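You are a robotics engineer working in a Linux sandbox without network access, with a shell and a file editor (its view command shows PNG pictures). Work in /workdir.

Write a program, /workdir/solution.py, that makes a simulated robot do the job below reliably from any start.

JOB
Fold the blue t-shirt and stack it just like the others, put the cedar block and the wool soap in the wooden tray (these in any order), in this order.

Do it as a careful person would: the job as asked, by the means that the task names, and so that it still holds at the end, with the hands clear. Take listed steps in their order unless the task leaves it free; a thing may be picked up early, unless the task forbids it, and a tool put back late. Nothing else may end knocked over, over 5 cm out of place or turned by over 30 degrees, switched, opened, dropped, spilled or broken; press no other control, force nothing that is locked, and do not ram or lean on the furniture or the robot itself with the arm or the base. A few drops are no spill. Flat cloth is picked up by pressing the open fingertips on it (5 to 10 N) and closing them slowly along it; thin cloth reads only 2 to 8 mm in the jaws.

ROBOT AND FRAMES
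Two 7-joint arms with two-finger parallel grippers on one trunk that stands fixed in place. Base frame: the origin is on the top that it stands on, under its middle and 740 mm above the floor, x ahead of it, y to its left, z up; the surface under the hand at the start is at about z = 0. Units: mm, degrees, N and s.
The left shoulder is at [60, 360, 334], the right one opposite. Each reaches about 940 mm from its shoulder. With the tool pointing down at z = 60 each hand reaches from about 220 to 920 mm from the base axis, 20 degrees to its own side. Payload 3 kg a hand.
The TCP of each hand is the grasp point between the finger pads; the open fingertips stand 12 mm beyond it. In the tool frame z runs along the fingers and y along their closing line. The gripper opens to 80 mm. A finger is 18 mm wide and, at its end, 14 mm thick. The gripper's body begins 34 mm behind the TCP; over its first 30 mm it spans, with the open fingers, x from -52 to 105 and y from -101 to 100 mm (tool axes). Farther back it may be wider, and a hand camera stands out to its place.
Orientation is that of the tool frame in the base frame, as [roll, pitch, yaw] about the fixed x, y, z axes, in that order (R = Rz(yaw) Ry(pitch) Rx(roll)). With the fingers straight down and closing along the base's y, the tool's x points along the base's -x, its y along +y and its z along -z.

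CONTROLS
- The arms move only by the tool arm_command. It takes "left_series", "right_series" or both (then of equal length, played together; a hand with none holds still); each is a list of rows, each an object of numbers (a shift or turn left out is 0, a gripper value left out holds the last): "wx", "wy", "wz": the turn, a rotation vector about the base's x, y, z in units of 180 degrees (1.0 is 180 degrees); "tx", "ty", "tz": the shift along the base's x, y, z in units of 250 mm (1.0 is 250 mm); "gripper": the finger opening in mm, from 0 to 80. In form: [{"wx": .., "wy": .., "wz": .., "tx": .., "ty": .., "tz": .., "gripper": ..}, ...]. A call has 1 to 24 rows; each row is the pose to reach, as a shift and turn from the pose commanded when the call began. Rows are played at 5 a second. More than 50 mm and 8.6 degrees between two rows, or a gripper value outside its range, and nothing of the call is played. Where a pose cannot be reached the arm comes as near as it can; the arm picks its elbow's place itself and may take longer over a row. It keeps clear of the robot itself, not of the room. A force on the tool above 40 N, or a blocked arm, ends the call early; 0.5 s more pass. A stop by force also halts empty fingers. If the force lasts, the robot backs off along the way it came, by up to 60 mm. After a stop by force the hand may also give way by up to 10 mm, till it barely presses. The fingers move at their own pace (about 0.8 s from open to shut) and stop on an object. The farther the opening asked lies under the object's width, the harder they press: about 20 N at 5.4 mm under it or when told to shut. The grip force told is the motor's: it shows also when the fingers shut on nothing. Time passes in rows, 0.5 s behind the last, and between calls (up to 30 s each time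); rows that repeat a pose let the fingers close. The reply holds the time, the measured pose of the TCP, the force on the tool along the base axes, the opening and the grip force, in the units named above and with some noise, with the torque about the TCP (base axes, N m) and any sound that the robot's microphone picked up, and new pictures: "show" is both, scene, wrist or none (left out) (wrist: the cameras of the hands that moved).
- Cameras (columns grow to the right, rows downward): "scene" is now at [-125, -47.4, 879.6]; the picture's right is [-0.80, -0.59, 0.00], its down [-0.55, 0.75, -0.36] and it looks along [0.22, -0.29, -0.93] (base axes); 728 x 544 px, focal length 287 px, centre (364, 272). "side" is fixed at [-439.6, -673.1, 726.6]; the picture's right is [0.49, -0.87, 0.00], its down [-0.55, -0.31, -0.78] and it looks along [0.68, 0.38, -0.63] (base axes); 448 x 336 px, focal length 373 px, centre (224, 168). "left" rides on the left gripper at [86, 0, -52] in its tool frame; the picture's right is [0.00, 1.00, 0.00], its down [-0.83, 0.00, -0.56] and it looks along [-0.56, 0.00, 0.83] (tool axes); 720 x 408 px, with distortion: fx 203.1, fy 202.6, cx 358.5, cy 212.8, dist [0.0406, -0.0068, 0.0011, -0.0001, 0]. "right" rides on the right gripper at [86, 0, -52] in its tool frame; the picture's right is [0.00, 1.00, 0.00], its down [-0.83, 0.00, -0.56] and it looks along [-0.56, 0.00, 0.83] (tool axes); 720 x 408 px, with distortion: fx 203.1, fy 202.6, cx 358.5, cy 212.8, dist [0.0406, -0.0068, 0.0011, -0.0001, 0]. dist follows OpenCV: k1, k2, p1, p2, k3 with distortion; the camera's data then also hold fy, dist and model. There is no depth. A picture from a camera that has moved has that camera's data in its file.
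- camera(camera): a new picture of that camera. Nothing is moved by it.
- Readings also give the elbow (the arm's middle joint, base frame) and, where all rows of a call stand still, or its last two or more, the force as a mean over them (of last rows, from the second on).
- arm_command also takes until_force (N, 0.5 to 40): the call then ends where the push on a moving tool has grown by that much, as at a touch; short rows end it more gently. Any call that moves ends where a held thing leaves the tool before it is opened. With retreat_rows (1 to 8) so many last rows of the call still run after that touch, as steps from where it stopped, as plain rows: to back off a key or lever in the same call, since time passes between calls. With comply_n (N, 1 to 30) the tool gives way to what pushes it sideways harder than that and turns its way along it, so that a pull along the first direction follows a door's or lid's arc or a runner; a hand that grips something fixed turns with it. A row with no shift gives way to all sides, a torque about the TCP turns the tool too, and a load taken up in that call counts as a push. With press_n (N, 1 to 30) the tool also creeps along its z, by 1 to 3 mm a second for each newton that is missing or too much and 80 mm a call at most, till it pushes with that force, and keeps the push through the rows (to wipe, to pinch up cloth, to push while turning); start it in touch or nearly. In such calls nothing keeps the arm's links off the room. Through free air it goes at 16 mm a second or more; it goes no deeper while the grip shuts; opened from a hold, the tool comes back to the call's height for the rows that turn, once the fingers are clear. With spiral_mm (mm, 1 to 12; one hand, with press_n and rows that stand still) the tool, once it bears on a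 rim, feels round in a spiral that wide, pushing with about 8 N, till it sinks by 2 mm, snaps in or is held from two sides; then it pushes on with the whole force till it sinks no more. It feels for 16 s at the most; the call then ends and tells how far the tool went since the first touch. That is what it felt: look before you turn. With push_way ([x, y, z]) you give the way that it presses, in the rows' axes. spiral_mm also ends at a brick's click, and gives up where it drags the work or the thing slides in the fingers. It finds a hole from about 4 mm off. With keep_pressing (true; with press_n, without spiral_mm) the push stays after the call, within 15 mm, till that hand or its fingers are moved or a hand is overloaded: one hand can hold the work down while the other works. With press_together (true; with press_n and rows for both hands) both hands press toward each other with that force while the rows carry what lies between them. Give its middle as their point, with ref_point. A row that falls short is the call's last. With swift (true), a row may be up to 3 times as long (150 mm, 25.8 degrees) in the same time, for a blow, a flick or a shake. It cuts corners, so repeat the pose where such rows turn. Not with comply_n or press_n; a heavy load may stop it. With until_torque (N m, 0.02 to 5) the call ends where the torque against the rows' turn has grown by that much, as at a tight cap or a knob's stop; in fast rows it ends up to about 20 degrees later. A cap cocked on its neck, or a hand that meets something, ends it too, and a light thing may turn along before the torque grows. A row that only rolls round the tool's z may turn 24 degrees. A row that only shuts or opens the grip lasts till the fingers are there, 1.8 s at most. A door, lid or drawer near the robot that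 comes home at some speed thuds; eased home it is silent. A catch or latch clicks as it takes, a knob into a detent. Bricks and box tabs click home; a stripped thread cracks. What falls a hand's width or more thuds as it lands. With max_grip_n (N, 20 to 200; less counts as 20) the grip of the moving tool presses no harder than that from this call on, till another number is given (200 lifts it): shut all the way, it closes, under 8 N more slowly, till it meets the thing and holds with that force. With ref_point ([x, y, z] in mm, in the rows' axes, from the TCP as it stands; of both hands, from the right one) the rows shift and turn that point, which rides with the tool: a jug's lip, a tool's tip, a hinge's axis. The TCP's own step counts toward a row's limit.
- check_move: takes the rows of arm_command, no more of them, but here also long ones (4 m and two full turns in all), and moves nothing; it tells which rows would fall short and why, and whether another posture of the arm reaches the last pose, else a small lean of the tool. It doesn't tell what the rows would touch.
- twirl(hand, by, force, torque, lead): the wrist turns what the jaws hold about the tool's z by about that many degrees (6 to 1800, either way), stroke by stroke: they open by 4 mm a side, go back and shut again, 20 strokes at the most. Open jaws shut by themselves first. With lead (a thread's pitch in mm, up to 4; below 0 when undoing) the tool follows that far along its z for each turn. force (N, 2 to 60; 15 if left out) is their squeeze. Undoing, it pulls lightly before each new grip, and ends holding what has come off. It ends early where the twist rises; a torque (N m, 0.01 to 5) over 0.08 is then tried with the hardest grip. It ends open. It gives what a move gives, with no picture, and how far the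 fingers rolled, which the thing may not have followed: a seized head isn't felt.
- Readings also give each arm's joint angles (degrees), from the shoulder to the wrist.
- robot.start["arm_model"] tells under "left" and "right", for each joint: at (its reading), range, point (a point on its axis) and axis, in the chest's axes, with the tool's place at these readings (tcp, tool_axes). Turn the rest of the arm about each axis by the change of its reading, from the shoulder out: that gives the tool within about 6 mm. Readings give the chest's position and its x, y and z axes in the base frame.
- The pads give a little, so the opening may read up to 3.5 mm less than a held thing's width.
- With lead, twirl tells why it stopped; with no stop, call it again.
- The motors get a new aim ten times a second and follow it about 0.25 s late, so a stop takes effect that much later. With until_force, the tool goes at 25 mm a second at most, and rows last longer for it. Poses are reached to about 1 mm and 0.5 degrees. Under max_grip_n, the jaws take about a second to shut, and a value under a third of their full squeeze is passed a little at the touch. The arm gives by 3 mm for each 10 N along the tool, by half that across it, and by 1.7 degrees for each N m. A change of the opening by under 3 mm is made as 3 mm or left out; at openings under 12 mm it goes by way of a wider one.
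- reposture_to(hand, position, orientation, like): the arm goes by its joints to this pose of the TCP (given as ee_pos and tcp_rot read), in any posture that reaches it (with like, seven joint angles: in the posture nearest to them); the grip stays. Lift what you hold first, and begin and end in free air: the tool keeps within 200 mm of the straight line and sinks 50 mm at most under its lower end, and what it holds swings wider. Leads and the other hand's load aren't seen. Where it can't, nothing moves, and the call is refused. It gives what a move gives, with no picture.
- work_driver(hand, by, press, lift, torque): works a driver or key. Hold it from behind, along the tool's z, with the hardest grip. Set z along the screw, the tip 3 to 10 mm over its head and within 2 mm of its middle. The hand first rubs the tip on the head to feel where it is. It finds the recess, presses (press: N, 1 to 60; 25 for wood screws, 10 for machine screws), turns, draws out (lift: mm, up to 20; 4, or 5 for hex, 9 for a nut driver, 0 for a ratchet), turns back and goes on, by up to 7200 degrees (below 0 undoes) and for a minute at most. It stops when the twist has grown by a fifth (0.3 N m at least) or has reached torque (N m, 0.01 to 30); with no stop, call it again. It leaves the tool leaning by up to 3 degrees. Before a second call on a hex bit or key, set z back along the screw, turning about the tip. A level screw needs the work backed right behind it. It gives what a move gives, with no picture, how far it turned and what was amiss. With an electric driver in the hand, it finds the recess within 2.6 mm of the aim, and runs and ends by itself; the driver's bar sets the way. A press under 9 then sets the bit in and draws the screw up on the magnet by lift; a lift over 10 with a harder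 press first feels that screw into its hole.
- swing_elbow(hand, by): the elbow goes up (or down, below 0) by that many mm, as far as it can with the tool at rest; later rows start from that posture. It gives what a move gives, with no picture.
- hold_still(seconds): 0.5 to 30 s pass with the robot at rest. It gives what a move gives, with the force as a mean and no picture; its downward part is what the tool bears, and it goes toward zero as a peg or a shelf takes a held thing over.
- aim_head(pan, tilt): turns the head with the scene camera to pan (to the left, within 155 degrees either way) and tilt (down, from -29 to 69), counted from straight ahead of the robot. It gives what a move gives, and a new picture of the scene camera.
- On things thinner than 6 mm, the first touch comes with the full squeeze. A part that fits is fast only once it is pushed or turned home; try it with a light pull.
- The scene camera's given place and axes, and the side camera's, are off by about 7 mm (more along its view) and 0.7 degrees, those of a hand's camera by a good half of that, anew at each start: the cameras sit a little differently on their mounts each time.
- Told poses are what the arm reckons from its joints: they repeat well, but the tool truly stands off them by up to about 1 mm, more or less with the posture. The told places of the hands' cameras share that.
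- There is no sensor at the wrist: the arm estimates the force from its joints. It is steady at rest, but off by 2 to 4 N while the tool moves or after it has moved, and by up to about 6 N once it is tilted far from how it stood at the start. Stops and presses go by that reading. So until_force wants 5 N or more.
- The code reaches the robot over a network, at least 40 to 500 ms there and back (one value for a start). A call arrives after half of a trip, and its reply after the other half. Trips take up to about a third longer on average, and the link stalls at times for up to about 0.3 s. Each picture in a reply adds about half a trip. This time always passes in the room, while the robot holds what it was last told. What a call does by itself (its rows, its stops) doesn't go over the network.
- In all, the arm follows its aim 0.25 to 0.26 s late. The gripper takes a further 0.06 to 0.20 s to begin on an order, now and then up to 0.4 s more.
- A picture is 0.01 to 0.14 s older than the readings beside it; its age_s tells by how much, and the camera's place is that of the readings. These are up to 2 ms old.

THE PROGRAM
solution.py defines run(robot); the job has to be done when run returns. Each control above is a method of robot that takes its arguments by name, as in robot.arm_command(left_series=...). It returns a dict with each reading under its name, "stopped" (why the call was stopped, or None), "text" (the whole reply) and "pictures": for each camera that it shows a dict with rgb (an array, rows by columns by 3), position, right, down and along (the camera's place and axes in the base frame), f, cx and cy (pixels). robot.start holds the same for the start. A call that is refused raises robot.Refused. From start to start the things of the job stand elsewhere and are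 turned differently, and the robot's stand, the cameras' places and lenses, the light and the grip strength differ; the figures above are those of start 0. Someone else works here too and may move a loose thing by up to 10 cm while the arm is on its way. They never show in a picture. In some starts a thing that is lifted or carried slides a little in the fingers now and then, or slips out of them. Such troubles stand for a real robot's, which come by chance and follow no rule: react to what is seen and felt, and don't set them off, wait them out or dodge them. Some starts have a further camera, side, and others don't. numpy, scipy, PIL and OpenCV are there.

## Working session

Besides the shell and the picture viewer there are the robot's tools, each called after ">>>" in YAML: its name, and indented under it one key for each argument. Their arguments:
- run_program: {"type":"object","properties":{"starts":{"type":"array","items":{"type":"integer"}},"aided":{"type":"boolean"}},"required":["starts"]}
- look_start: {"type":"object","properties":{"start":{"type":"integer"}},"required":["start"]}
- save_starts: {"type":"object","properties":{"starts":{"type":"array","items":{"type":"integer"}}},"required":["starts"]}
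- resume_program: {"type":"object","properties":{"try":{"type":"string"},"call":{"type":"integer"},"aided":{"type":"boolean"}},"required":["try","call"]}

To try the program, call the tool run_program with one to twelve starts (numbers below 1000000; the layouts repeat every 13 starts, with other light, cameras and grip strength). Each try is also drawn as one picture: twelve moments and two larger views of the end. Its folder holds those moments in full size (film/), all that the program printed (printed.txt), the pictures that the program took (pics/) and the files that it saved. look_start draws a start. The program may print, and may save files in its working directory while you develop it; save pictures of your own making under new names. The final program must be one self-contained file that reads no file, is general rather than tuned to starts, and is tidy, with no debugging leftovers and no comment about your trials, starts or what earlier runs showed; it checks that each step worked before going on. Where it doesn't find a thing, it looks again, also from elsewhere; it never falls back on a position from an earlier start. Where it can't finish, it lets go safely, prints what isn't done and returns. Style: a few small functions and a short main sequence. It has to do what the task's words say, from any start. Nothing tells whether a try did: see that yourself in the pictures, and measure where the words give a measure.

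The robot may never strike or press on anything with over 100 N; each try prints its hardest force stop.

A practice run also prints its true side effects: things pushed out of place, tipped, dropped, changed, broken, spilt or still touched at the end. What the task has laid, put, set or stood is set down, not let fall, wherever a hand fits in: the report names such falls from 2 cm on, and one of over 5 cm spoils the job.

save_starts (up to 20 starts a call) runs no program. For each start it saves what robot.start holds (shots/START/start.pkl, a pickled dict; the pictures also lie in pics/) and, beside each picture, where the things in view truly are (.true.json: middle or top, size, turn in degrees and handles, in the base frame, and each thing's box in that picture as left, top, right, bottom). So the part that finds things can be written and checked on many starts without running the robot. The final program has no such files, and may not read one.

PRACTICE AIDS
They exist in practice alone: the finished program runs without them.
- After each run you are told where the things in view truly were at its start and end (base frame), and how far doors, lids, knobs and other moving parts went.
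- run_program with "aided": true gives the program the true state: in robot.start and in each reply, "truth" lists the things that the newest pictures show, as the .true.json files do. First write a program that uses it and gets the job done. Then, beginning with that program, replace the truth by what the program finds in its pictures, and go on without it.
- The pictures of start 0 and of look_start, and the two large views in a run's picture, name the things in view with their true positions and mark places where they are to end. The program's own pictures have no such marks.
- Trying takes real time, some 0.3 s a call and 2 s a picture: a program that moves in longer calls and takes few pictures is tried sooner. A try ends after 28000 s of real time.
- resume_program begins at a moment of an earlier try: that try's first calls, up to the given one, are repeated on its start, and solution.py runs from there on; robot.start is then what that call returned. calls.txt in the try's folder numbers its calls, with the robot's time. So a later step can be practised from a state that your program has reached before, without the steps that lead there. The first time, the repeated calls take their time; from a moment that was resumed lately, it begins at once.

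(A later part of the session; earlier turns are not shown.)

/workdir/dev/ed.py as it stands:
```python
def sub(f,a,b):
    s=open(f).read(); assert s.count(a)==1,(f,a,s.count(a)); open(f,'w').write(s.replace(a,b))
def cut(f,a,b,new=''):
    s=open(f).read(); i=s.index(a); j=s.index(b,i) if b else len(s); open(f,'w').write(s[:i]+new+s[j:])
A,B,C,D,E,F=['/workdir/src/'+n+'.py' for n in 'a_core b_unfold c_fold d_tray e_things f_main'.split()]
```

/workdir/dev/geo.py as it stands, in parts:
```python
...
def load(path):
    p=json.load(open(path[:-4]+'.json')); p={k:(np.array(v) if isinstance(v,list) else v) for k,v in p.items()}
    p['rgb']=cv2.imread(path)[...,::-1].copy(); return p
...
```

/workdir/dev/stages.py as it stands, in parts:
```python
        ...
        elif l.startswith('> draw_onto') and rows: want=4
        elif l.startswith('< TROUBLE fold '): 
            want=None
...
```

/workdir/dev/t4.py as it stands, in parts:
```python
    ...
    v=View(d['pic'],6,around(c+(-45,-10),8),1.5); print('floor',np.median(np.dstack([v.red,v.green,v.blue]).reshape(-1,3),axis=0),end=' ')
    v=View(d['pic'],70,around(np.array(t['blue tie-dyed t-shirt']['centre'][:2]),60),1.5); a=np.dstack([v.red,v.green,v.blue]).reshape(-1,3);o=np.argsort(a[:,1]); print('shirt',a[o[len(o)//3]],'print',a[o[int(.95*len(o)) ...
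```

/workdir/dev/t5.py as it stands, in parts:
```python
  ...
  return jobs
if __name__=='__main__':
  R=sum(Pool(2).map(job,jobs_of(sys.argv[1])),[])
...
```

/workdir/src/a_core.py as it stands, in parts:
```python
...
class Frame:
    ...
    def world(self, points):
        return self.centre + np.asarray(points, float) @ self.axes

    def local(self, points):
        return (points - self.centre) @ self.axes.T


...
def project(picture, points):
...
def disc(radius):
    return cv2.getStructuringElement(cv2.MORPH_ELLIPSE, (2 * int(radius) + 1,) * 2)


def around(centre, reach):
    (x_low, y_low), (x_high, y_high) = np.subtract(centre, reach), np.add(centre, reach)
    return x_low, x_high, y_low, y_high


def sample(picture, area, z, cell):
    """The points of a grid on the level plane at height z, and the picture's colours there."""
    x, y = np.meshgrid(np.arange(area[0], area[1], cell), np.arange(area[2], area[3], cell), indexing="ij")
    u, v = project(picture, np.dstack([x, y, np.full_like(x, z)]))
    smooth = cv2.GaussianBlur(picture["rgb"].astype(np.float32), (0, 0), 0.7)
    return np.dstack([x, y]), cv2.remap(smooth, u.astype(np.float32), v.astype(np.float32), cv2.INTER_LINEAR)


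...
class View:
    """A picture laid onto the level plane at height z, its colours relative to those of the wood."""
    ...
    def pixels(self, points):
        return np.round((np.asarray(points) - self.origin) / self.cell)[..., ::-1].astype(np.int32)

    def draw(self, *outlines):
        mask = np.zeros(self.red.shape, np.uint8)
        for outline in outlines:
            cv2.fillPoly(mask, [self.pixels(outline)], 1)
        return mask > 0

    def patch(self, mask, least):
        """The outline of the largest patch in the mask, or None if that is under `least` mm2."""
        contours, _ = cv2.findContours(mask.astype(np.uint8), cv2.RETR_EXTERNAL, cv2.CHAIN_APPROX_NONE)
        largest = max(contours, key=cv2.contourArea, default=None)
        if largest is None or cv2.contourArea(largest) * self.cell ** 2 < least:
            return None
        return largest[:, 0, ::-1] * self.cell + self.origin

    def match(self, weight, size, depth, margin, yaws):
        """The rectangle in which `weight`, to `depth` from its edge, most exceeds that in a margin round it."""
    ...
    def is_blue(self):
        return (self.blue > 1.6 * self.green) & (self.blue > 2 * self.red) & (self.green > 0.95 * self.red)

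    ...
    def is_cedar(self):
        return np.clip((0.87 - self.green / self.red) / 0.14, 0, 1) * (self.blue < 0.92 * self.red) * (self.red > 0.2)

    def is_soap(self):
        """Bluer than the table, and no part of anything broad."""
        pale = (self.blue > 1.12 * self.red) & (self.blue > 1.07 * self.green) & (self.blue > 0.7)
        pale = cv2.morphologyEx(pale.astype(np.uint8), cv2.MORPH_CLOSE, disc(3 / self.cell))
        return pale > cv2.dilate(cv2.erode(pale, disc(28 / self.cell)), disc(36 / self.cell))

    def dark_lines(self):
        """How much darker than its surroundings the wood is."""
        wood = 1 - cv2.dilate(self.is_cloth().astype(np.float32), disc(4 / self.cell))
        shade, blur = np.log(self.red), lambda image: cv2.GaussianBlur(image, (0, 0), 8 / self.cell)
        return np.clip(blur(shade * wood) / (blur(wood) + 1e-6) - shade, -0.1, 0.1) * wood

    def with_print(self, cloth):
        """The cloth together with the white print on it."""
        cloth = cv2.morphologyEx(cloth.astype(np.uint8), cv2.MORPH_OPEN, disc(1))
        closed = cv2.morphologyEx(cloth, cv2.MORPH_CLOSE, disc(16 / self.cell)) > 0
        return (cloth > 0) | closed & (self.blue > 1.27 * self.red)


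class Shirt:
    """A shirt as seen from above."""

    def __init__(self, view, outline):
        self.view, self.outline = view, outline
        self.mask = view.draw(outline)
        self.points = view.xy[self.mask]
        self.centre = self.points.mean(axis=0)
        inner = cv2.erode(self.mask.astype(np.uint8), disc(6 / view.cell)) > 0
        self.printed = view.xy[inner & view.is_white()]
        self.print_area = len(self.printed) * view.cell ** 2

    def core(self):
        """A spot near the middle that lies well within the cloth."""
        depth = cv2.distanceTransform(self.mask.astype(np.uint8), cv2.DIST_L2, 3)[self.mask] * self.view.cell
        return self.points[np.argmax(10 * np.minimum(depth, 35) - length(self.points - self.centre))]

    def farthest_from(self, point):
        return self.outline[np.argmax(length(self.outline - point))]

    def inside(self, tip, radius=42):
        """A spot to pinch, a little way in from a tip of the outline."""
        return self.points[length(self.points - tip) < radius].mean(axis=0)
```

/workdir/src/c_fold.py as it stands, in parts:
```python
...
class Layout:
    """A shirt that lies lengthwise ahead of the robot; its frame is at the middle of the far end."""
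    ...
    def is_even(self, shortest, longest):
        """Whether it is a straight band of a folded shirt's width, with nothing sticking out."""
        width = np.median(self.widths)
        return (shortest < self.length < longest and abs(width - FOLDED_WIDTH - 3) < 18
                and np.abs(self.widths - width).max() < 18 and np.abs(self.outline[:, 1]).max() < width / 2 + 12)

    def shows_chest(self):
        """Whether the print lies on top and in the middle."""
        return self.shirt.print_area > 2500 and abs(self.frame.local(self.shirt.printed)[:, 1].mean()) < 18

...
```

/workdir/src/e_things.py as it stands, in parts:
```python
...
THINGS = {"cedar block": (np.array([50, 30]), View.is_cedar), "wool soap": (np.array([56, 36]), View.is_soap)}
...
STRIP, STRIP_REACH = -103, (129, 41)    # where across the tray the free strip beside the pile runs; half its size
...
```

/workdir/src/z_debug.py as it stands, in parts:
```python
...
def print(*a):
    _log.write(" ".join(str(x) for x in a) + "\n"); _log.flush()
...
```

```bash
cd /workdir && python3 - <<'EOF'
import glob,re
for d in sorted(glob.glob('runs/02[0-9]*')+glob.glob('runs/03[0-9]*')):
    try: L=open(d+'/log.txt').read().split('\n')
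    except: continue
    for i,l in enumerate(L):
        if l.startswith('> fold_in_half'):
            out=[];j=i+1
            while j<len(L) and not L[j].startswith(('LOOK','> see_packet')):
                if L[j].startswith('> scoop'): out.append(L[j].split('}')[-1])
                m=re.findall(r'([lr]) \[\d+, -?\d+, (\d+)\] w([0-9.]+) f\[-?\d+, -?\d+, (-?\d+)',L[j])
                if m and int(m[0][1])<26 and float(m[0][2])<15: out.append(' '.join('%s z%s w%s f%s'%x for x in m))
                j+=1
            print(d[5:],' | '.join(out))
EOF
python3 - <<'EOF'
import re
s=open('/workdir/dev/t6.py').read()
s='''import sys,pickle,glob,re; sys.path.insert(0,'/workdir/dev')
src=''.join(open(f).read() for f in sorted(glob.glob('/workdir/src/[a-w]_*.py'))); exec(src)
from PIL import Image
ims=[]
for a in sys.argv[1:]:
    g,k=a.split(':'); k=int(k); d=glob.glob('/workdir/runs/'+g)[0]
    for l in open(d+'/log.txt'):
        if l.startswith('LOOK'): kk=int(l.split()[1])
        if l.startswith('< see_tray'): tray=np.array([float(x) for x in re.search(r'centre=\\[(-?\\d+), (-?\\d+)',l).groups()])
        if l.startswith('> things_in') and kk==k: near=tray+(0,-103)
    p=pickle.load(open(d+'/look%02d.pkl'%k,'rb'))['pic']; reach=np.array(STRIP_REACH)
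    view=View(p,24,around(near,reach+70),1.5,around(near,reach)); within=(np.abs(view.xy - near) < reach).all(axis=2)
    print(a,near,{n:(lambda r:(round(float(r[0]),2),r[1].centre))(view.match(kind(view)*within,size,20,8,np.arange(0,180,5))) for n,(size,kind) in THINGS.items()})
    m=np.dstack([view.is_cedar(),view.is_soap(),0.5*within])[::-1,::-1]
    rgb=sample(p,around(near,reach+70),24,1.5)[1][::-1,::-1]
    ims.append(np.hstack([rgb.astype(np.uint8),(m*255).astype(np.uint8)]))
Image.fromarray(np.hstack(ims)).save('/workdir/pics/t.png')
'''
open('/workdir/dev/t6.py','w').write(s)
EOF
python3 dev/t6.py '037*99:37' '037*99:41' '037*99:45' '037*100:37' '035*82:42'
```

```text
020_start59  15  | l z17 w6.5 f2 r z17 w3.4 f4
020_start60  15  | l z18 w2.8 f5 r z19 w2.5 f5
020_start61  15  | l z18 w2.7 f7 r z19 w2.3 f6
020_start62  15  | l z17 w2.8 f2 r z17 w2.5 f5
020_start63  15  | l z17 w4.2 f5 r z14 w0.0 f1
021_start61  15 46  | l z18 w3.4 f9 r z17 w7.2 f6
022_start61  15 46  | l z17 w3.0 f14 r z17 w6.1 f7
023_start61  15 46  | l z17 w2.7 f11 r z17 w5.7 f5
024_start64  15 46  | l z17 w3.4 f4 r z17 w1.9 f5 | l z24 w3.4 f1 r z24 w1.8 f0
024_start64  15 46  | l z17 w7.3 f9 r z17 w2.7 f10 | l z24 w2.4 f0 r z23 w2.7 f0
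024_start64  15 46  | l z18 w3.4 f14 r z18 w1.9 f7 | l z23 w3.3 f1 r z24 w1.9 f0
024_start64  15 46  | l z17 w2.5 f10 r z17 w1.9 f12 | l z24 w2.5 f1 r z23 w1.9 f-1
024_start64  15 46 
024_start64  15 46  | l z17 w0.0 f8 r z18 w5.7 f10 | l z17 w3.1 f15 | l z24 w3.0 f0 r z24 w3.1 f0
024_start65  15 46 
024_start65  15 46  | l z16 w2.7 f4 r z17 w3.0 f8 | l z24 w2.7 f-2 r z23 w3.0 f-1
024_start65  15 46  | l z16 w4.6 f6 r z17 w1.5 f10 | l z24 w4.2 f0 r z23 w1.5 f-1
024_start66  15 46  | l z16 w2.2 f5 r z17 w2.6 f7 | l z24 w2.2 f0 r z24 w2.6 f-2
024_start66  15 46  | l z18 w2.6 f11 r z17 w0.0 f5
024_start66  15 46 
024_start66  15 46  | l z17 w6.7 f4 r z17 w2.6 f4 | l z25 w2.9 f0 r z24 w2.6 f-2
024_start67  15 46  | l z16 w2.4 f9 r z17 w3.0 f7 | l z24 w2.2 f1 r z24 w2.8 f0
024_start67  15 46  | l z17 w2.4 f4 r z17 w3.2 f3 | l z24 w2.4 f0 r z24 w3.2 f-2
024_start68  15 46  | l z17 w0.0 f6 r z17 w2.6 f6 | l z17 w2.0 f7 | l z24 w2.0 f-3 r z24 w2.6 f1
024_start69  15 46  | l z17 w0.0 f6 r z17 w2.4 f5 | l z17 w1.6 f9 | l z24 w1.4 f-1 r z24 w2.4 f0
029_start61  15 46  | l z17 w2.7 f9 r z17 w6.1 f4 | l z24 w2.7 f0 r z25 w3.0 f-1
030_start61  15 46  | l z17 w3.4 f11 r z17 w6.5 f5 | l z24 w3.0 f1 r z24 w3.0 f-1
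031_start61  15 46  | l z17 w2.7 f10 r z16 w6.1 f7 | l z24 w2.7 f0 r z24 w3.0 f-1
032_start71  15 46  | l z17 w2.7 f9 r z16 w2.7 f6 | l z24 w2.5 f2 r z24 w2.7 f0
032_start72  15 46  | l z16 w2.5 f7 r z17 w7.6 f9 | l z24 w2.5 f0 r z25 w4.0 f2
032_start73  15 46  | l z17 w2.2 f6 r z17 w7.8 f8 | l z24 w2.2 f0 r z24 w6.7 f0
032_start74  15 46  | l z17 w2.0 f9 r z17 w5.2 f4 | l z23 w2.0 f0 r z24 w3.1 f0
032_start77  15 46  | l z17 w2.7 f6 r z16 w6.5 f5 | l z25 w2.7 f1 r z24 w3.4 f-1
035_start78  15 46  | l z17 w2.6 f8 r z16 w1.7 f3 | l z24 w2.6 f1 r z24 w1.7 f0
035_start81  15 46  | l z18 w2.4 f10 r z16 w3.0 f8 | l z24 w2.1 f1 r z24 w3.0 f0
035_start82  15 46  | l z17 w4.3 f7 r z17 w2.6 f5 | l z24 w2.3 f0 r z24 w2.6 f-1
035_start83  15 46  | l z16 w0.0 f5 r z16 w2.4 f7
035_start83  15 46  | l z17 w1.1 f7 r z17 w6.4 f4 | l z24 w1.1 f0 r z24 w3.5 f0
035_start84  15 46  | l z17 w2.5 f7 r z16 w4.0 f7 | l z25 w2.5 f-3 r z24 w3.8 f1
035_start85  15 46  | l z17 w1.2 f3 r z16 w6.8 f6 | l z24 w1.2 f-1 r z24 w3.7 f-1
036_start86  15 46  | l z16 w2.2 f4 r z16 w1.4 f2 | l z23 w1.9 f-1 r z24 w1.4 f0
036_start87  15 46  | l z17 w0.0 f8 r z16 w2.8 f7 | l z17 w2.2 f11 | l z24 w1.9 f-1 r z24 w2.8 f-1
036_start88  15 46  | l z17 w1.9 f6 r z16 w2.7 f6 | l z25 w1.9 f0 r z24 w2.7 f0
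036_start89  15 46  | l z18 w2.5 f12 r z17 w3.2 f7 | l z25 w2.4 f1 r z24 w3.1 f0
036_start90  15 46  | l z17 w0.0 f6 r z17 w3.4 f9 | l z17 w2.1 f9 | l z24 w2.1 f0 r z24 w3.4 f2
036_start91  15 46  | l z16 w2.6 f3 r z16 w2.0 f5 | l z24 w2.6 f1 r z25 w2.0 f0
036_start92  15 46  | l z16 w2.5 f2 r z17 w2.1 f7 | l z24 w2.5 f1 r z24 w2.1 f0
036_start93  15 46  | l z17 w0.0 f9 r z17 w5.5 f6 | l z17 w4.6 f11 | l z25 w4.3 f2 r z25 w5.2 f1
037_start100  15 46  | l z17 w2.1 f3 r z17 w2.4 f3 | l z24 w2.1 f0 r z25 w2.4 f-1
037_start101  15 46  | l z16 w1.9 f6 r z16 w2.4 f4 | l z24 w1.9 f-2 r z24 w2.4 f0
037_start94  15 46  | l z16 w2.5 f4 r z16 w0.0 f3 | r z16 w2.5 f8 | l z25 w2.5 f2 r z24 w2.2 f-2
037_start95  15 46  | l z17 w2.7 f10 r z17 w2.0 f5 | l z24 w2.7 f0 r z24 w2.0 f-2
037_start96  15 46  | l z17 w1.2 f6 r z16 w7.0 f5 | l z25 w1.1 f1 r z24 w3.9 f1
037_start97  15 46  | l z17 w5.2 f7 r z17 w4.9 f4 | l z24 w2.0 f-1 r z25 w2.6 f0
037_start98  15 46  | l z17 w0.0 f6 r z17 w3.9 f7 | l z17 w0.0 f8 | l z17 w3.9 f16 | l z24 w3.6 f-1 r z24 w3.6 f0
037_start99  15 46  | l z16 w0.0 f8 r z17 w2.0 f5 | l z17 w0.0 f16 | l z17 w3.6 f10 | l z24 w3.6 f1 r z24 w2.0 f0
037*99:37 [ 122. -730.] {'cedar block': (0.71, array([  80.5, -730. ])), 'wool soap': (0.38, array([ 170.5, -737.5]))}
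037*99:41 [ 122. -731.] {'cedar block': (0.69, array([  80.5, -729.5])), 'wool soap': (0.54, array([ 170.5, -731. ]))}
037*99:45 [ 121. -730.] {'cedar block': (0.69, array([  81., -730.])), 'wool soap': (0.74, array([ 169.5, -730. ]))}
037*100:37 [ 111. -729.] {'cedar block': (0.71, array([  69.5, -730.5])), 'wool soap': (0.86, array([ 162.5, -729. ]))}
035*82:42 [ 101. -732.] {'cedar block': (0.0, array([ -60.5, -805.5])), 'wool soap': (0.66, array([  53.5, -735. ]))}
```

View /workdir/pics/t.png

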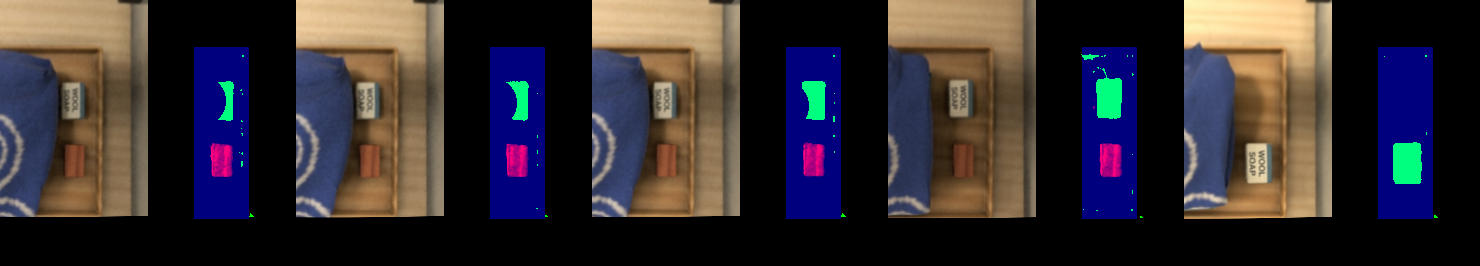

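```bash
cd /workdir && python3 - <<'EOF'
exec(open('dev/ed.py').read())
cut(A,'    def is_soap','    def dark_lines','''    def is_soap(self):
        """Bluer than the wood, and no part of anything dark or broad."""
        pale = (self.blue > 1.12 * self.red) & (self.blue > 1.07 * self.green) & (self.blue > 0.7)
        pale = self.closed(pale & ~self.broad(self.red < 0.62, 9), 3)
        return pale & ~self.broad(pale, 28)

    def broad(self, mask, radius):
        """The parts of the mask into which a disc of this radius fits, and a margin round them."""
        core = cv2.erode(mask.astype(np.uint8), disc(radius / self.cell))
        return cv2.dilate(core, disc(1.3 * radius / self.cell)) > 0

    def closed(self, mask, radius):
        return cv2.morphologyEx(mask.astype(np.uint8), cv2.MORPH_CLOSE, disc(radius / self.cell)) > 0

''')
cut(A,'        cloth = cv2.morphologyEx(cloth.astype(np.uint8), cv2.MORPH_OPEN','\n\nclass Shirt','''        cloth = self.broad(cloth, self.cell)
        return cloth | self.closed(cloth, 16) & (self.blue > 1.27 * self.red)
''')
EOF
python3 dev/t5.py '03[0-7]*' 190 120
cat > dev/t9.py <<'EOF'
import sys,glob,pickle,re; sys.path.insert(0,'/workdir/dev')
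exec(''.join(open(f).read() for f in sorted(glob.glob('/workdir/src/[a-w]_*.py'))))
np.set_printoptions(precision=0,suppress=True,linewidth=200)
rows=[]
for d in sorted(glob.glob('/workdir/runs/02[0-9]*')+glob.glob('/workdir/runs/03[0-9]*')):
    try: L=open(d+'/log.txt').read().split('\n')
    except: continue
    want=False
    for l in L:
        if l.startswith('> fold_in_half'): want=True
        if l.startswith('< TROUBLE'): want=False
        if l.startswith('LOOK') and want:
            want=False; k=int(l.split()[1]); D=pickle.load(open(d+'/look%02d.pkl'%k,'rb'))
            v=View(D['pic'],20); o=v.patch(v.with_print(v.is_blue()),8000)
            if o is None: continue
            s=Shirt(v,o); la=Layout(s,(45,180)); t={x['name']:x for x in D['truth'] or []}
            neck=la.frame.local(np.array(t['blue tie-dyed t-shirt']['neck'][:2])) if t else np.array([np.nan]*2)
            u,w=la.frame.local(s.points).T; W=np.median(la.widths)
            prof=np.array([u[np.abs(w-a)<4].max(initial=-99) for a in np.array([-1,-.85,-.6,-.3,0,.3,.6,.85,1])*(W/2-12)])
            near=np.array([u[np.abs(w-a)<4].min(initial=0) for a in np.array([-1,0,1])*(W/2-12)])
            pu,pw=la.frame.local(s.printed).T if len(s.printed) else (np.zeros(1),np.zeros(1))
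            top=pu>pu.max()-55
            mirror=v.draw(la.frame.world(la.outline*(1,-1)))
            iou=(mirror&s.mask).sum()/(mirror|s.mask).sum()
            rect=cv2.minAreaRect(o.astype(np.float32))[1]; fill=len(s.points)*4/(rect[0]*rect[1])
            rows.append((abs(neck[1]),'%s/%02d'%(d[-11:].replace('start',''),k),'neck',neck,'L%.0f W%.0f'%(la.length,W),'ok',int(la.is_even(190,240) and la.shows_chest()),'prof',prof,'near',near+la.length,'ring %.0f all %.0f top %.0f'%(pw[top].mean(),pw.mean(),pu.max()),'iou %.3f fill %.3f'%(iou,fill)))
for r in sorted(rows,key=lambda r:np.nan_to_num(r[0],nan=-1)): print(*r[1:])
EOF
python3 dev/t9.py
```

```text
cedar block 0 147 lowest good [(0.77, '2_start74/look14', 3), (0.78, '5_start84/look30', 5), (0.79, '2_start74/look28', 3), (0.79, '6_start89/look29', 2)] 
     highest bad [(0.18, '5_start82/look39', 167), (0.09, '7_start99/look38', 166), (0.08, '7_start99/look42', 165), (0.07, '2_start72/look15', 356), (0.01, '2_start77/look15', 354)] 
     miss []
cedar block 6 67 lowest good [(0.55, '5_start84/look32', 5), (0.6, '5_start81/look32', 8), (0.6, '5_start81/look34', 8), (0.6, '5_start84/look34', 4)] 
     highest bad [(0.0, '_start101/look27', 370), (0.0, '_start100/look27', 645), (0.0, '7_start99/look27', 368), (0.0, '7_start98/look27', 352), (0.0, '7_start97/look27', 388)] 
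     miss [('5_start82/look42', 0.0, 134)]
wool soap 0 142 lowest good [(0.73, '6_start92/look49', 9), (0.76, '6_start86/look13', 9), (0.78, '5_start84/look29', 6), (0.78, '6_start90/look13', 4)] 
     highest bad [(0.72, '5_start82/look40', 117), (0.48, '5_start82/look15', 370), (0.4, '6_start90/look15', 197), (0.31, '7_start96/look15', 186), (0.28, '6_start92/look27', 188)] 
     miss [('5_start82/look40', 0.72, 117)]
wool soap 6 24 lowest good [(0.71, '6_start86/look45', 7), (0.76, '5_start82/look42', 5), (0.85, '5_start81/look38', 8), (0.85, '6_start89/look37', 4)] 
     highest bad [(0.37, '7_start94/look30', 338), (0.35, '_start100/look27', 333), (0.3, '7_start94/look32', 339), (0.3, '5_start82/look32', 357), (0.29, '_start100/look31', 334)] 
     miss []
020_59/11 neck [nan nan] L211 W188 ok 1 prof [ -1.  -2.   1.  -0.  -0.  -3.  -6. -10.  -8.] near [17.  8.  9.] ring 3 all 8 top -6 iou 0.951 fill 0.923
020_60/12 neck [nan nan] L215 W192 ok 1 prof [-9. -8. -5. -2.  2.  4. -5.  6. -3.] near [24. 10. 31.] ring -4 all 3 top -4 iou 0.937 fill 0.884
020_61/11 neck [nan nan] L216 W174 ok 1 prof [ -9.  -5.  -2.   1.   2.   1.  -4. -15. -13.] near [15. 10. 21.] ring -2 all 3 top -6 iou 0.958 fill 0.891
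020_62/12 neck [nan nan] L222 W176 ok 1 prof [-4. -8. -3. -0.  3. -1. -4. -5. -1.] near [15. 10. 23.] ring -2 all -0 top -6 iou 0.959 fill 0.917
035_85/11 neck [5. 0.] L213 W195 ok 1 prof [-23.  -6.   2.  -0.  -4.   0.   4.   4.   5.] near [8. 1. 9.] ring 5 all 1 top -77 iou 0.933 fill 0.934
035_78/37 neck [ 6. -0.] L199 W189 ok 1 prof [-5. -0.  6.  0. -2. -4. -3. -8. -6.] near [ 4.  0. 10.] ring 1 all -2 top -71 iou 0.931 fill 0.907
024_64/125 neck [5. 1.] L199 W181 ok 1 prof [-18. -10.   3.  -4.  -2.   4.  -1.   5.   4.] near [ 6.  5. 26.] ring 10 all 8 top -70 iou 0.895 fill 0.904
035_84/12 neck [13.  1.] L202 W176 ok 1 prof [ -5.  -3.   3.  -0.   0.   2.  -3. -11. -11.] near [ 4.  2. 17.] ring 3 all -1 top -78 iou 0.942 fill 0.923
024_69/11 neck [12.  1.] L212 W188 ok 1 prof [ -8.  -9.  -7.   4.  -0.  -4.   0. -17. -22.] near [7. 1. 5.] ring 1 all 3 top -83 iou 0.933 fill 0.909
036_93/11 neck [ 6. -1.] L201 W185 ok 1 prof [-21. -14.  -2.  -8.  -4.   7.  14.  10. -13.] near [ 2.  3. 10.] ring 1 all 2 top -68 iou 0.908 fill 0.869
023_61/02 neck [ 7. -2.] L199 W186 ok 1 prof [-10.  -8.   0.  -2.  -1.   7.   1.  -2.  -2.] near [3. 0. 9.] ring -3 all -2 top -82 iou 0.944 fill 0.896
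037_95/11 neck [ 6. -2.] L199 W192 ok 1 prof [-12.   3.   5.  -6.  -9.  -4.   5.   2. -12.] near [3. 0. 3.] ring 9 all 5 top -70 iou 0.948 fill 0.912
021_61/02 neck [ 5. -2.] L199 W183 ok 1 prof [-8. -6.  3. -2. -3.  1. -0. -1.  1.] near [3. 0. 5.] ring -4 all -2 top -80 iou 0.963 fill 0.926
029_61/02 neck [-2. -2.] L198 W182 ok 1 prof [ 3.  0. -2.  0. -0. -0.  4.  1.  3.] near [11.  0. 20.] ring 2 all 1 top -88 iou 0.948 fill 0.927
024_67/12 neck [ 8. -2.] L209 W192 ok 1 prof [-3.  0.  6. -2. -2.  2. -2.  2.  1.] near [ 7.  0. 11.] ring 1 all -0 top -76 iou 0.959 fill 0.924
035_81/12 neck [ 9. -2.] L208 W176 ok 1 prof [ -5.  -3.   3.   4.  -2.   0.  -3. -13. -19.] near [9. 0. 7.] ring -7 all -5 top -82 iou 0.946 fill 0.925
036_88/11 neck [ 9. -3.] L210 W187 ok 1 prof [ -5.  -3.   4.  -2.  -5.  -2.   0.  -7. -16.] near [ 3.  0. 17.] ring -6 all -7 top -75 iou 0.926 fill 0.914
031_61/02 neck [ 8. -3.] L199 W181 ok 1 prof [-12.  -8.   3.  -3.  -4.   1.   9.   4.  -2.] near [ 3.  1. 11.] ring 2 all 2 top -76 iou 0.936 fill 0.905
032_74/12 neck [11. -3.] L205 W182 ok 1 prof [ -3.  -1.   1.   0.  -3.   1.  -2.  -9. -13.] near [5. 0. 2.] ring -1 all -2 top -80 iou 0.967 fill 0.941
032_72/12 neck [9. 4.] L215 W181 ok 1 prof [-12.  -2.   6.   5.  -1.  -4.  -0.  -6. -11.] near [5. 0. 6.] ring 2 all -1 top -77 iou 0.956 fill 0.909
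37_101/11 neck [8. 5.] L220 W191 ok 1 prof [ -8.  -7.  -4.   5.   0.  -0.  -1. -12. -13.] near [ 7.  1. 12.] ring 3 all -2 top -85 iou 0.957 fill 0.913
37_100/11 neck [14. -5.] L210 W189 ok 1 prof [ -9.  -8.  -0.  -0.  -2.   2.   0. -12. -15.] near [ 2.  0. 11.] ring -3 all -3 top -80 iou 0.955 fill 0.934
024_64/27 neck [-2. -5.] L211 W192 ok 1 prof [-17. -14.  -3.  -1.   0.  -3.  -7. -12. -21.] near [ 5.  2. 21.] ring 1 all 2 top -90 iou 0.936 fill 0.920
036_91/10 neck [15. -6.] L205 W185 ok 1 prof [-13.  -8.   4.   0.  -2.   2.  -0.  -0.   1.] near [5. 0. 7.] ring 7 all 5 top -77 iou 0.953 fill 0.927
022_61/02 neck [ 7. -6.] L203 W186 ok 1 prof [-15. -11.  -4.   0.   2.   1.  -1.  -5.  -5.] near [6. 0. 9.] ring -4 all -3 top -78 iou 0.952 fill 0.918
037_97/11 neck [9. 6.] L212 W184 ok 1 prof [ -9.  -3.   7.   6.  -1.  -3.  -8. -21. -29.] near [12.  2.  6.] ring -15 all -8 top -78 iou 0.910 fill 0.879
024_66/12 neck [ 5. -7.] L212 W198 ok 1 prof [-12. -11.   3.  -1.   2.   0.  -4.  -5. -16.] near [ 2.  1. 12.] ring 3 all -1 top -81 iou 0.952 fill 0.912
035_82/12 neck [11. -7.] L199 W183 ok 1 prof [-12.  -7.   6.   0.  -4.  -0.  -5. -11.  -8.] near [ 5.  0. 10.] ring -7 all -6 top -80 iou 0.945 fill 0.904
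024_66/61 neck [ 5. -8.] L210 W186 ok 1 prof [-8. -2.  6. -2. -4.  2. -2. -2. -6.] near [10.  2.  8.] ring 10 all 8 top -68 iou 0.941 fill 0.893
024_65/35 neck [ 3. -8.] L208 W192 ok 1 prof [ -8.  -5.  -4. -10.  -2.   1.  -3.  -1. -11.] near [11.  0. 12.] ring 6 all 4 top -80 iou 0.930 fill 0.912
032_77/11 neck [ 9. -8.] L210 W194 ok 1 prof [-24. -16. -10.  -2.   2.   4.  -6. -10. -14.] near [4. 0. 6.] ring 5 all 2 top -70 iou 0.942 fill 0.902
036_90/11 neck [ 6. -8.] L212 W189 ok 1 prof [ -9.  -2.   4.  -2.  -4.   4.  -0.  -2. -25.] near [2. 1. 5.] ring -9 all -8 top -76 iou 0.953 fill 0.919
037_94/10 neck [17. -9.] L202 W172 ok 1 prof [ 3.  9.  1. -5. -2.  4. -0. -0. -2.] near [ 6.  0. 11.] ring 5 all 3 top -70 iou 0.933 fill 0.919
036_89/11 neck [10. -9.] L199 W177 ok 1 prof [-4. -3.  0. -5. -3.  6.  3. -4. -9.] near [ 2.  2. 16.] ring -6 all -7 top -80 iou 0.923 fill 0.922
024_67/44 neck [6. 9.] L213 W185 ok 1 prof [-7. -6.  2.  1. -2.  2. -2. -6. -7.] near [19.  1. 14.] ring 17 all 13 top -85 iou 0.953 fill 0.909
036_92/23 neck [ 8. -9.] L198 W184 ok 1 prof [ -4.  -2.  -6. -11.  -8.   5.   2.   0.  -4.] near [ 6.  2. 12.] ring 6 all 1 top -80 iou 0.929 fill 0.920
037_98/11 neck [17. -9.] L198 W185 ok 1 prof [ -4. -10.   0.   1.  -0.   2.  -3.  -6.  -8.] near [2. 2. 8.] ring -7 all -6 top -69 iou 0.933 fill 0.913
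036_86/11 neck [10. 10.] L210 W192 ok 1 prof [-9. -9. -3.  2. -0. -0. -1. -7. -3.] near [ 3.  0. 21.] ring 6 all 5 top -92 iou 0.946 fill 0.929
024_64/71 neck [ 7. 11.] L208 W186 ok 1 prof [-13. -11.   4.   0.  -2.  -0.   2.  -9. -23.] near [7. 2. 7.] ring 22 all 14 top -78 iou 0.958 fill 0.917
036_87/11 neck [  6. -12.] L210 W184 ok 1 prof [-4. -2.  2. -2. -4.  0.  4.  2. -2.] near [6. 0. 6.] ring -3 all -3 top -78 iou 0.955 fill 0.922
030_61/02 neck [  7. -13.] L208 W186 ok 1 prof [-15.  -7.  -3.  -6.  -2.   8.  -1. -15. -27.] near [1. 0. 7.] ring -4 all -1 top -76 iou 0.917 fill 0.900
032_73/29 neck [ 15. -17.] L202 W182 ok 1 prof [ -3.   3.   3.  -2.  -0.   4.  -7. -13. -15.] near [ 3.  2. 11.] ring -7 all -4 top -78 iou 0.935 fill 0.915
035_83/34 neck [  5. -17.] L200 W185 ok 1 prof [ -8. -13.  -8.   1.   0.   2.  -0.  -7. -11.] near [10.  1. 13.] ring -10 all -13 top -89 iou 0.946 fill 0.901
032_71/17 neck [  6. -17.] L212 W193 ok 1 prof [-15. -11.  -2.  -0.   0.   8.   0.  -3. -17.] near [3. 0. 7.] ring -6 all -1 top -82 iou 0.956 fill 0.914
024_64/11 neck [ 9. 23.] L202 W194 ok 0 prof [-26. -21.  -8.   4.  -0.  -3.   3.   2.  -1.] near [10.  1. 10.] ring 22 all 20 top -77 iou 0.906 fill 0.891
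024_64/52 neck [-27.  25.] L200 W186 ok 1 prof [-24. -16.  -2.   3.  -8. -14.   6.   5.  -2.] near [ 5.  1. 14.] ring 26 all 18 top -70 iou 0.885 fill 0.872
024_68/12 neck [ 11. -27.] L211 W189 ok 1 prof [ -6.   1.   1.  -0.   3.  -5. -16.  -9. -11.] near [4. 0. 8.] ring -17 all -13 top -84 iou 0.926 fill 0.904
037_96/11 neck [ -1. -31.] L192 W174 ok 1 prof [ 0. -3. -7. -0.  4.  9. -3. -4. -4.] near [ 9.  0. 12.] ring -16 all -15 top -82 iou 0.939 fill 0.883
037_99/11 neck [  8. -35.] L223 W200 ok 1 prof [-25. -15. -10.  -7.   5.  -3.   1. -43. -42.] near [20.  3. 25.] ring -9 all -3 top -79 iou 0.905 fill 0.862
```

```bash
cd /workdir && cat > dev/t10.py <<'EOF'
import sys,glob,pickle,re,os; sys.path.insert(0,'/workdir/dev')
exec(''.join(open(f).read() for f in sorted(glob.glob('/workdir/src/[a-w]_*.py'))))
np.set_printoptions(precision=0,suppress=True,linewidth=200)
def packets():
  for d in sorted(glob.glob('/workdir/runs/02[4-9]*')+glob.glob('/workdir/runs/03[0-9]*')):
    try: L=open(d+'/log.txt').read().split('\n')
    except: continue
    want=False
    for l in L:
        if l.startswith('> fold_in_half'): want=True
        if l.startswith('< TROUBLE'): want=False
        if l.startswith('LOOK') and want:
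            want=False; k=int(l.split()[1]); D=pickle.load(open(d+'/look%02d.pkl'%k,'rb'))
            v=View(D['pic'],20); o=v.patch(v.with_print(v.is_blue()),8000)
            if o is None or not D['truth']: continue
            s=Shirt(v,o); la=Layout(s,(45,180)); t={x['name']:x for x in D['truth']}
            yield '%s/%02d'%(d.split('start')[1],k),D['pic'],la,la.frame.local(np.array(t['blue tie-dyed t-shirt']['neck'][:2]))
if __name__=='__main__':
  ims=[]
  for name,pic,la,neck in sorted(packets(),key=lambda r:-abs(r[3][1])):
    u,w=np.meshgrid(np.arange(25,-95,-1.),np.arange(110,-110,-1.),indexing='ij')
    P=la.frame.world(np.dstack([u,w])); a,b=project(pic,np.dstack([P,np.full_like(u,20)]))
    im=cv2.remap(pic['rgb'].astype(np.float32),a.astype(np.float32),b.astype(np.float32),cv2.INTER_CUBIC)
    g=np.log(im[...,2]+1); m=np.median(g[40:,30:-30]); g=np.clip(128+(g-m)*500,0,255).astype(np.uint8)
    g=cv2.cvtColor(g,cv2.COLOR_GRAY2BGR); cv2.circle(g,(int(110-neck[1]),int(25-neck[0])),3,(0,255,0),-1); cv2.line(g,(110,0),(110,10),(0,0,255),1)
    cv2.putText(g,name,(0,115),0,0.45,(0,0,255),1); ims.append(g)
  ims=ims[:42]
  cv2.imwrite('/workdir/pics/t.png',np.vstack([np.hstack(ims[i:i+6]) for i in range(0,42,6)]))
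EOF
python3 dev/t10.py
```

```text
(no output)
```

View /workdir/pics/t.png

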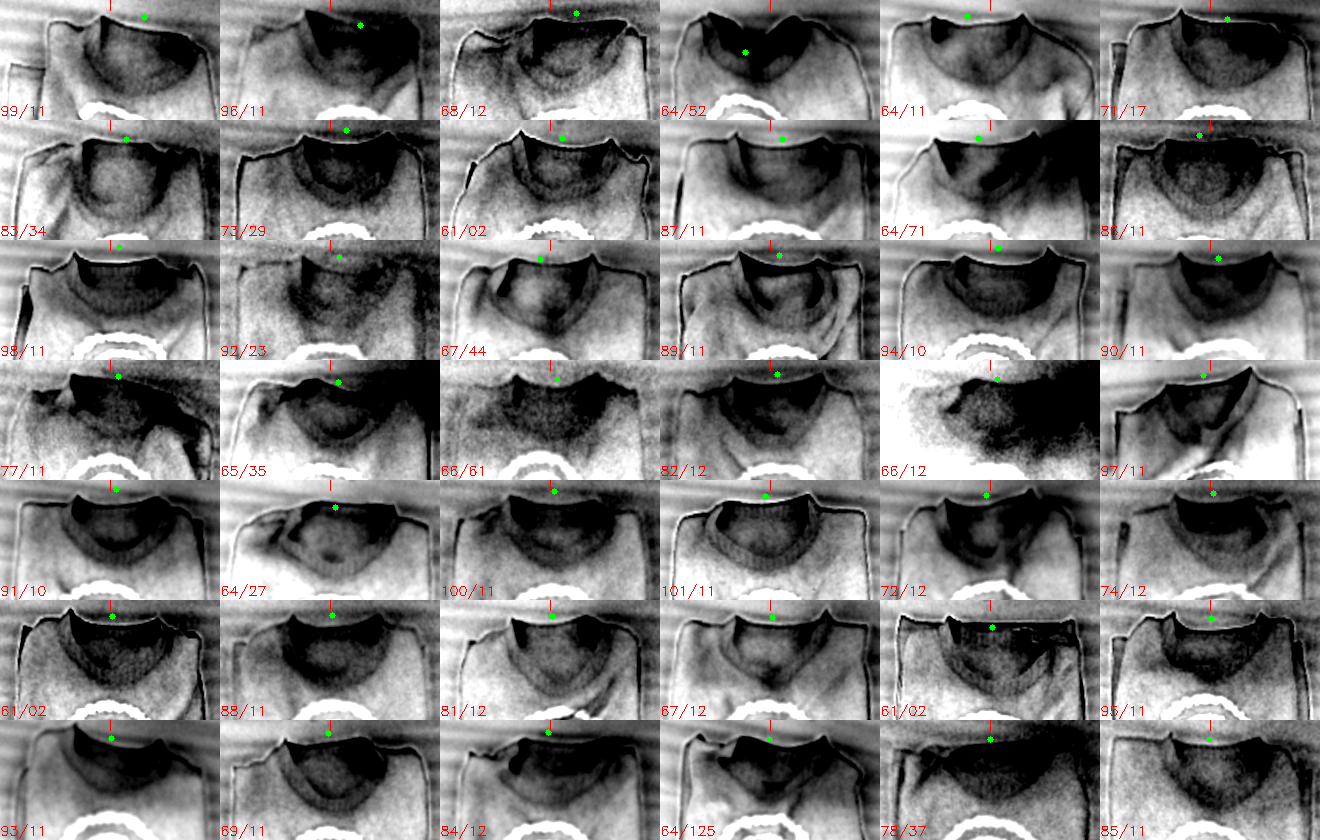

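```bash
cd /workdir && cat > dev/t11.py <<'EOF'
exec(open('/workdir/dev/t10.py').read().split("if __name__")[0])
def collar(la,lo,hi,half,out,detr):
    u,v=la.frame.local(la.shirt.points).T
    shade=np.log(la.shirt.view.blue[la.shirt.mask])
    m=(u>lo)&(u<hi)&(np.abs(v)<np.median(la.widths)/2-8)
    v,shade=v[m],shade[m]
    def fit(c):
        A=np.c_[np.ones(len(v)),v,np.clip((half-np.abs(v-c))/out+0.5,0,1)]
        if not detr: A=A[:,[0,2]]
        co,res=np.linalg.lstsq(A,shade,rcond=None)[:2]
        return res[0] if co[-1]<0 else 1e9
    return min(range(-50,51,2),key=fit)
P=sorted(packets(),key=lambda r:-abs(r[3][1]))
T=np.array([p[3][1] for p in P]); print(T)
for lo,hi in ((-40,-8),(-50,-10),(-35,-12),(-30,-5)):
  for half in (45,52):
    for out in (10,25):
      for detr in (0,1):
        r=np.array([collar(p[2],lo,hi,half,out,detr) for p in P]); e=r-T
        print(lo,hi,half,out,detr,'rms %.1f max %.0f'%(np.sqrt((e**2).mean()),np.abs(e).max()),r[:8],'worst good',np.abs(r[8:]).max())
EOF
python3 dev/t11.py
```

```text
[-35. -31. -27.  25.  23. -17. -17. -17. -13. -12.  11.  10.  -9.  -9.   9.  -9.  -9.  -8.  -8.  -8.  -8.  -7.  -7.   6.  -6.  -5.  -5.   5.   4.  -3.  -3.  -3.  -2.  -2.  -2.  -2.  -1.   1.   1.
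   1.  -0.   0.]
-40 -8 45 10 0 rms 26.2 max 55 [-50 -36  18   6 -26 -50 -50 -20] worst good 50
-40 -8 45 10 1 rms 24.4 max 79 [ 44 -14 -24   6 -22 -26  50 -18] worst good 50
-40 -8 45 25 0 rms 26.1 max 55 [-50 -38  18   8 -32 -50 -50 -18] worst good 50
-40 -8 45 25 1 rms 24.5 max 79 [ 44 -14 -18  10 -26 -28  50 -16] worst good 50
-40 -8 52 10 0 rms 18.8 max 61 [-38 -32  10  12 -30 -24 -22 -16] worst good 50
-40 -8 52 10 1 rms 20.3 max 85 [ 50 -30 -20  16  10 -20  50 -14] worst good 50
-40 -8 52 25 0 rms 19.2 max 61 [-40 -34   6   8 -32 -28 -22 -18] worst good 50
-40 -8 52 25 1 rms 19.9 max 85 [ 50 -28 -22  20  12 -22  50 -16] worst good 50
-50 -10 45 10 0 rms 21.3 max 51 [-50 -34  18   6 -26 -30 -50 -18] worst good 50
-50 -10 45 10 1 rms 20.4 max 81 [ 46 -16 -16   6 -20 -26  50 -18] worst good 40
-50 -10 45 25 0 rms 22.4 max 53 [-50 -36  20   8 -28 -34 -50 -18] worst good 50
-50 -10 45 25 1 rms 21.3 max 81 [ 46 -16 -18   8   8 -26  50 -16] worst good 42
-50 -10 52 10 0 rms 18.4 max 55 [-36 -32  14  12 -28 -24 -20 -16] worst good 50
-50 -10 52 10 1 rms 19.8 max 85 [ 50 -26 -18  16  10 -20  50 -14] worst good 48
-50 -10 52 25 0 rms 18.3 max 55 [-38 -34  12   8 -28 -26 -20 -16] worst good 50
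-50 -10 52 25 1 rms 19.8 max 85 [ 50 -26 -16  22  12 -22  50 -16] worst good 48
-35 -12 45 10 0 rms 29.1 max 65 [-50 -36  20   6 -42 -50 -50 -20] worst good 50
-35 -12 45 10 1 rms 25.3 max 81 [ 46 -12 -24   8 -22 -28  50 -18] worst good 50
-35 -12 45 25 0 rms 27.7 max 59 [-50 -38  20   8 -36 -50 -50 -20] worst good 50
-35 -12 45 25 1 rms 26.3 max 81 [ 46 -12 -20  10 -32 -30  50 -18] worst good 50
-35 -12 52 10 0 rms 21.7 max 73 [-38 -32  12  12 -50 -26 -22 -16] worst good 50
-35 -12 52 10 1 rms 20.2 max 85 [ 50 -30 -20  18  12 -20  50 -14] worst good 50
-35 -12 52 25 0 rms 21.5 max 65 [-50 -34   8  10 -42 -30 -22 -18] worst good 50
-35 -12 52 25 1 rms 24.8 max 85 [ 50  40 -24  22 -42 -22  50 -16] worst good 50
-30 -5 45 10 0 rms 28.6 max 73 [-50 -34 -22   6 -50 -50 -50 -20] worst good 50
-30 -5 45 10 1 rms 26.5 max 79 [ 44 -16 -26   8 -50 -26  50 -18] worst good 50
-30 -5 45 25 0 rms 28.2 max 71 [-50 -38 -18   8 -48 -50 -50 -20] worst good 50
-30 -5 45 25 1 rms 26.3 max 79 [ 44 -22 -20  12 -48 -28  50 -16] worst good 50
-30 -5 52 10 0 rms 22.1 max 73 [-40 -32 -16  12 -50 -26 -24 -16] worst good 50
-30 -5 52 10 1 rms 22.1 max 85 [ 50 -32 -32  16  10 -20  50 -14] worst good 50
-30 -5 52 25 0 rms 22.8 max 73 [-50 -36 -10   8 -50 -50 -24 -18] worst good 50
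-30 -5 52 25 1 rms 21.7 max 85 [ 50 -30 -26  22  14 -22  50 -16] worst good 50
```

```bash
cd /workdir && cat > dev/t11.py <<'EOF'
exec(open('/workdir/dev/t10.py').read().split("if __name__")[0])
def collar(la,A,B,gap,a0,clip,us):
    view=la.shirt.view
    shade=np.log(view.blue)
    ang=np.radians(np.arange(a0,181-a0,5)); 
    def at(c,g):
        p=view.pixels(la.frame.world(c+np.c_[-(B+g)*np.sin(ang),(A+g)*np.cos(ang)]))
        return shade[p[:,1],p[:,0]], la.shirt.mask[p[:,1],p[:,0]]
    def score(c):
        (o,m),(i,_)=at(c,gap),at(c,-gap)
        return (np.clip(o-i,-clip,clip)*m).sum()
    return max(((u,v) for u in us for v in range(-48,49,3)),key=lambda c:score(np.array(c)))[1]
P=sorted(packets(),key=lambda r:-abs(r[3][1]))
T=np.array([p[3][1] for p in P]); print(T)
for A,B in ((52,58),(56,58),(48,55)):
  for gap in (6,10):
    for a0 in (15,30):
      for clip in (0.08,0.2):
        r=np.array([collar(p[2],A,B,gap,a0,clip,range(-12,13,6)) for p in P]); e=r-T
        print(A,B,gap,a0,clip,'rms %.1f max %.0f'%(np.sqrt((e**2).mean()),np.abs(e).max()),r[:8],'worst good',np.sort(np.abs(r[8:]))[-4:])
EOF
python3 dev/t11.py
```

```text
[-35. -31. -27.  25.  23. -17. -17. -17. -13. -12.  11.  10.  -9.  -9.   9.  -9.  -9.  -8.  -8.  -8.  -8.  -7.  -7.   6.  -6.  -5.  -5.   5.   4.  -3.  -3.  -3.  -2.  -2.  -2.  -2.  -1.   1.   1.
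   1.  -0.   0.]
52 58 6 15 0.08 rms 12.1 max 59 [-27 -27 -15  18  12 -18  42 -15] worst good [15 18 21 30]
52 58 6 15 0.2 rms 8.7 max 35 [-18 -24 -30  15  12 -15 -15 -12] worst good [15 18 18 30]
52 58 6 30 0.08 rms 14.6 max 50 [-24 -21 -12  15  12 -18  33 -21] worst good [18 27 33 36]
52 58 6 30 0.2 rms 11.3 max 44 [-12 -24 -12  15  12 -18  27 -15] worst good [18 18 21 24]
52 58 10 15 0.08 rms 8.6 max 18 [-27 -27 -12  15  21 -24 -12 -24] worst good [18 21 21 24]
52 58 10 15 0.2 rms 5.7 max 14 [-30 -27 -21  24   9 -18 -12 -21] worst good [12 15 15 15]
52 58 10 30 0.08 rms 12.8 max 44 [-30 -27 -21  12  21 -24 -12 -30] worst good [24 27 33 39]
52 58 10 30 0.2 rms 13.0 max 47 [-18 -27 -21  27   9 -18  30 -15] worst good [24 27 27 33]
56 58 6 15 0.08 rms 6.0 max 13 [-30 -24 -18  18  15 -21 -15 -18] worst good [15 15 15 15]
56 58 6 15 0.2 rms 8.7 max 32 [-24 -24 -15  15  12 -18 -12 -12] worst good [15 15 18 27]
56 58 6 30 0.08 rms 10.2 max 41 [-30 -18 -15  12  15 -21 -15 -18] worst good [18 18 18 30]
56 58 6 30 0.2 rms 8.7 max 23 [-36 -24 -15  12  15 -18 -12 -12] worst good [18 18 21 21]
56 58 10 15 0.08 rms 9.1 max 20 [-27 -24 -24  15  24 -27 -15 -18] worst good [18 21 21 27]
56 58 10 15 0.2 rms 8.1 max 23 [-27 -24 -24  15   6 -18 -12 -21] worst good [18 21 27 30]
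56 58 10 30 0.08 rms 12.2 max 41 [-30 -27 -24  15  24 -27 -15 -27] worst good [24 24 30 39]
56 58 10 30 0.2 rms 11.0 max 41 [-27 -27 -24  15  12 -18 -12 -18] worst good [21 27 30 36]
48 55 6 15 0.08 rms 13.5 max 56 [-18  -9 -12  12  12 -18  39 -12] worst good [21 21 27 33]
48 55 6 15 0.2 rms 10.1 max 44 [-15 -33 -30  12  12 -12  27 -12] worst good [12 15 18 27]
48 55 6 30 0.08 rms 19.0 max 75 [-18 -24  48  15  12 -21  39 -18] worst good [21 27 39 48]
48 55 6 30 0.2 rms 10.7 max 44 [-48 -27 -30  12  12 -12  27 -12] worst good [15 15 18 24]
48 55 10 15 0.08 rms 13.0 max 56 [-27 -30 -18   6  15 -18  39 -21] worst good [18 24 30 33]
48 55 10 15 0.2 rms 12.0 max 44 [ -3 -30 -18   3  18 -18  27 -18] worst good [15 15 21 27]
48 55 10 30 0.08 rms 15.5 max 56 [-24 -27 -15   6  18 -18  39 -24] worst good [24 27 33 45]
48 55 10 30 0.2 rms 13.2 max 50 [ -3 -33 -18  15   6 -12  33 -21] worst good [18 21 21 24]
```

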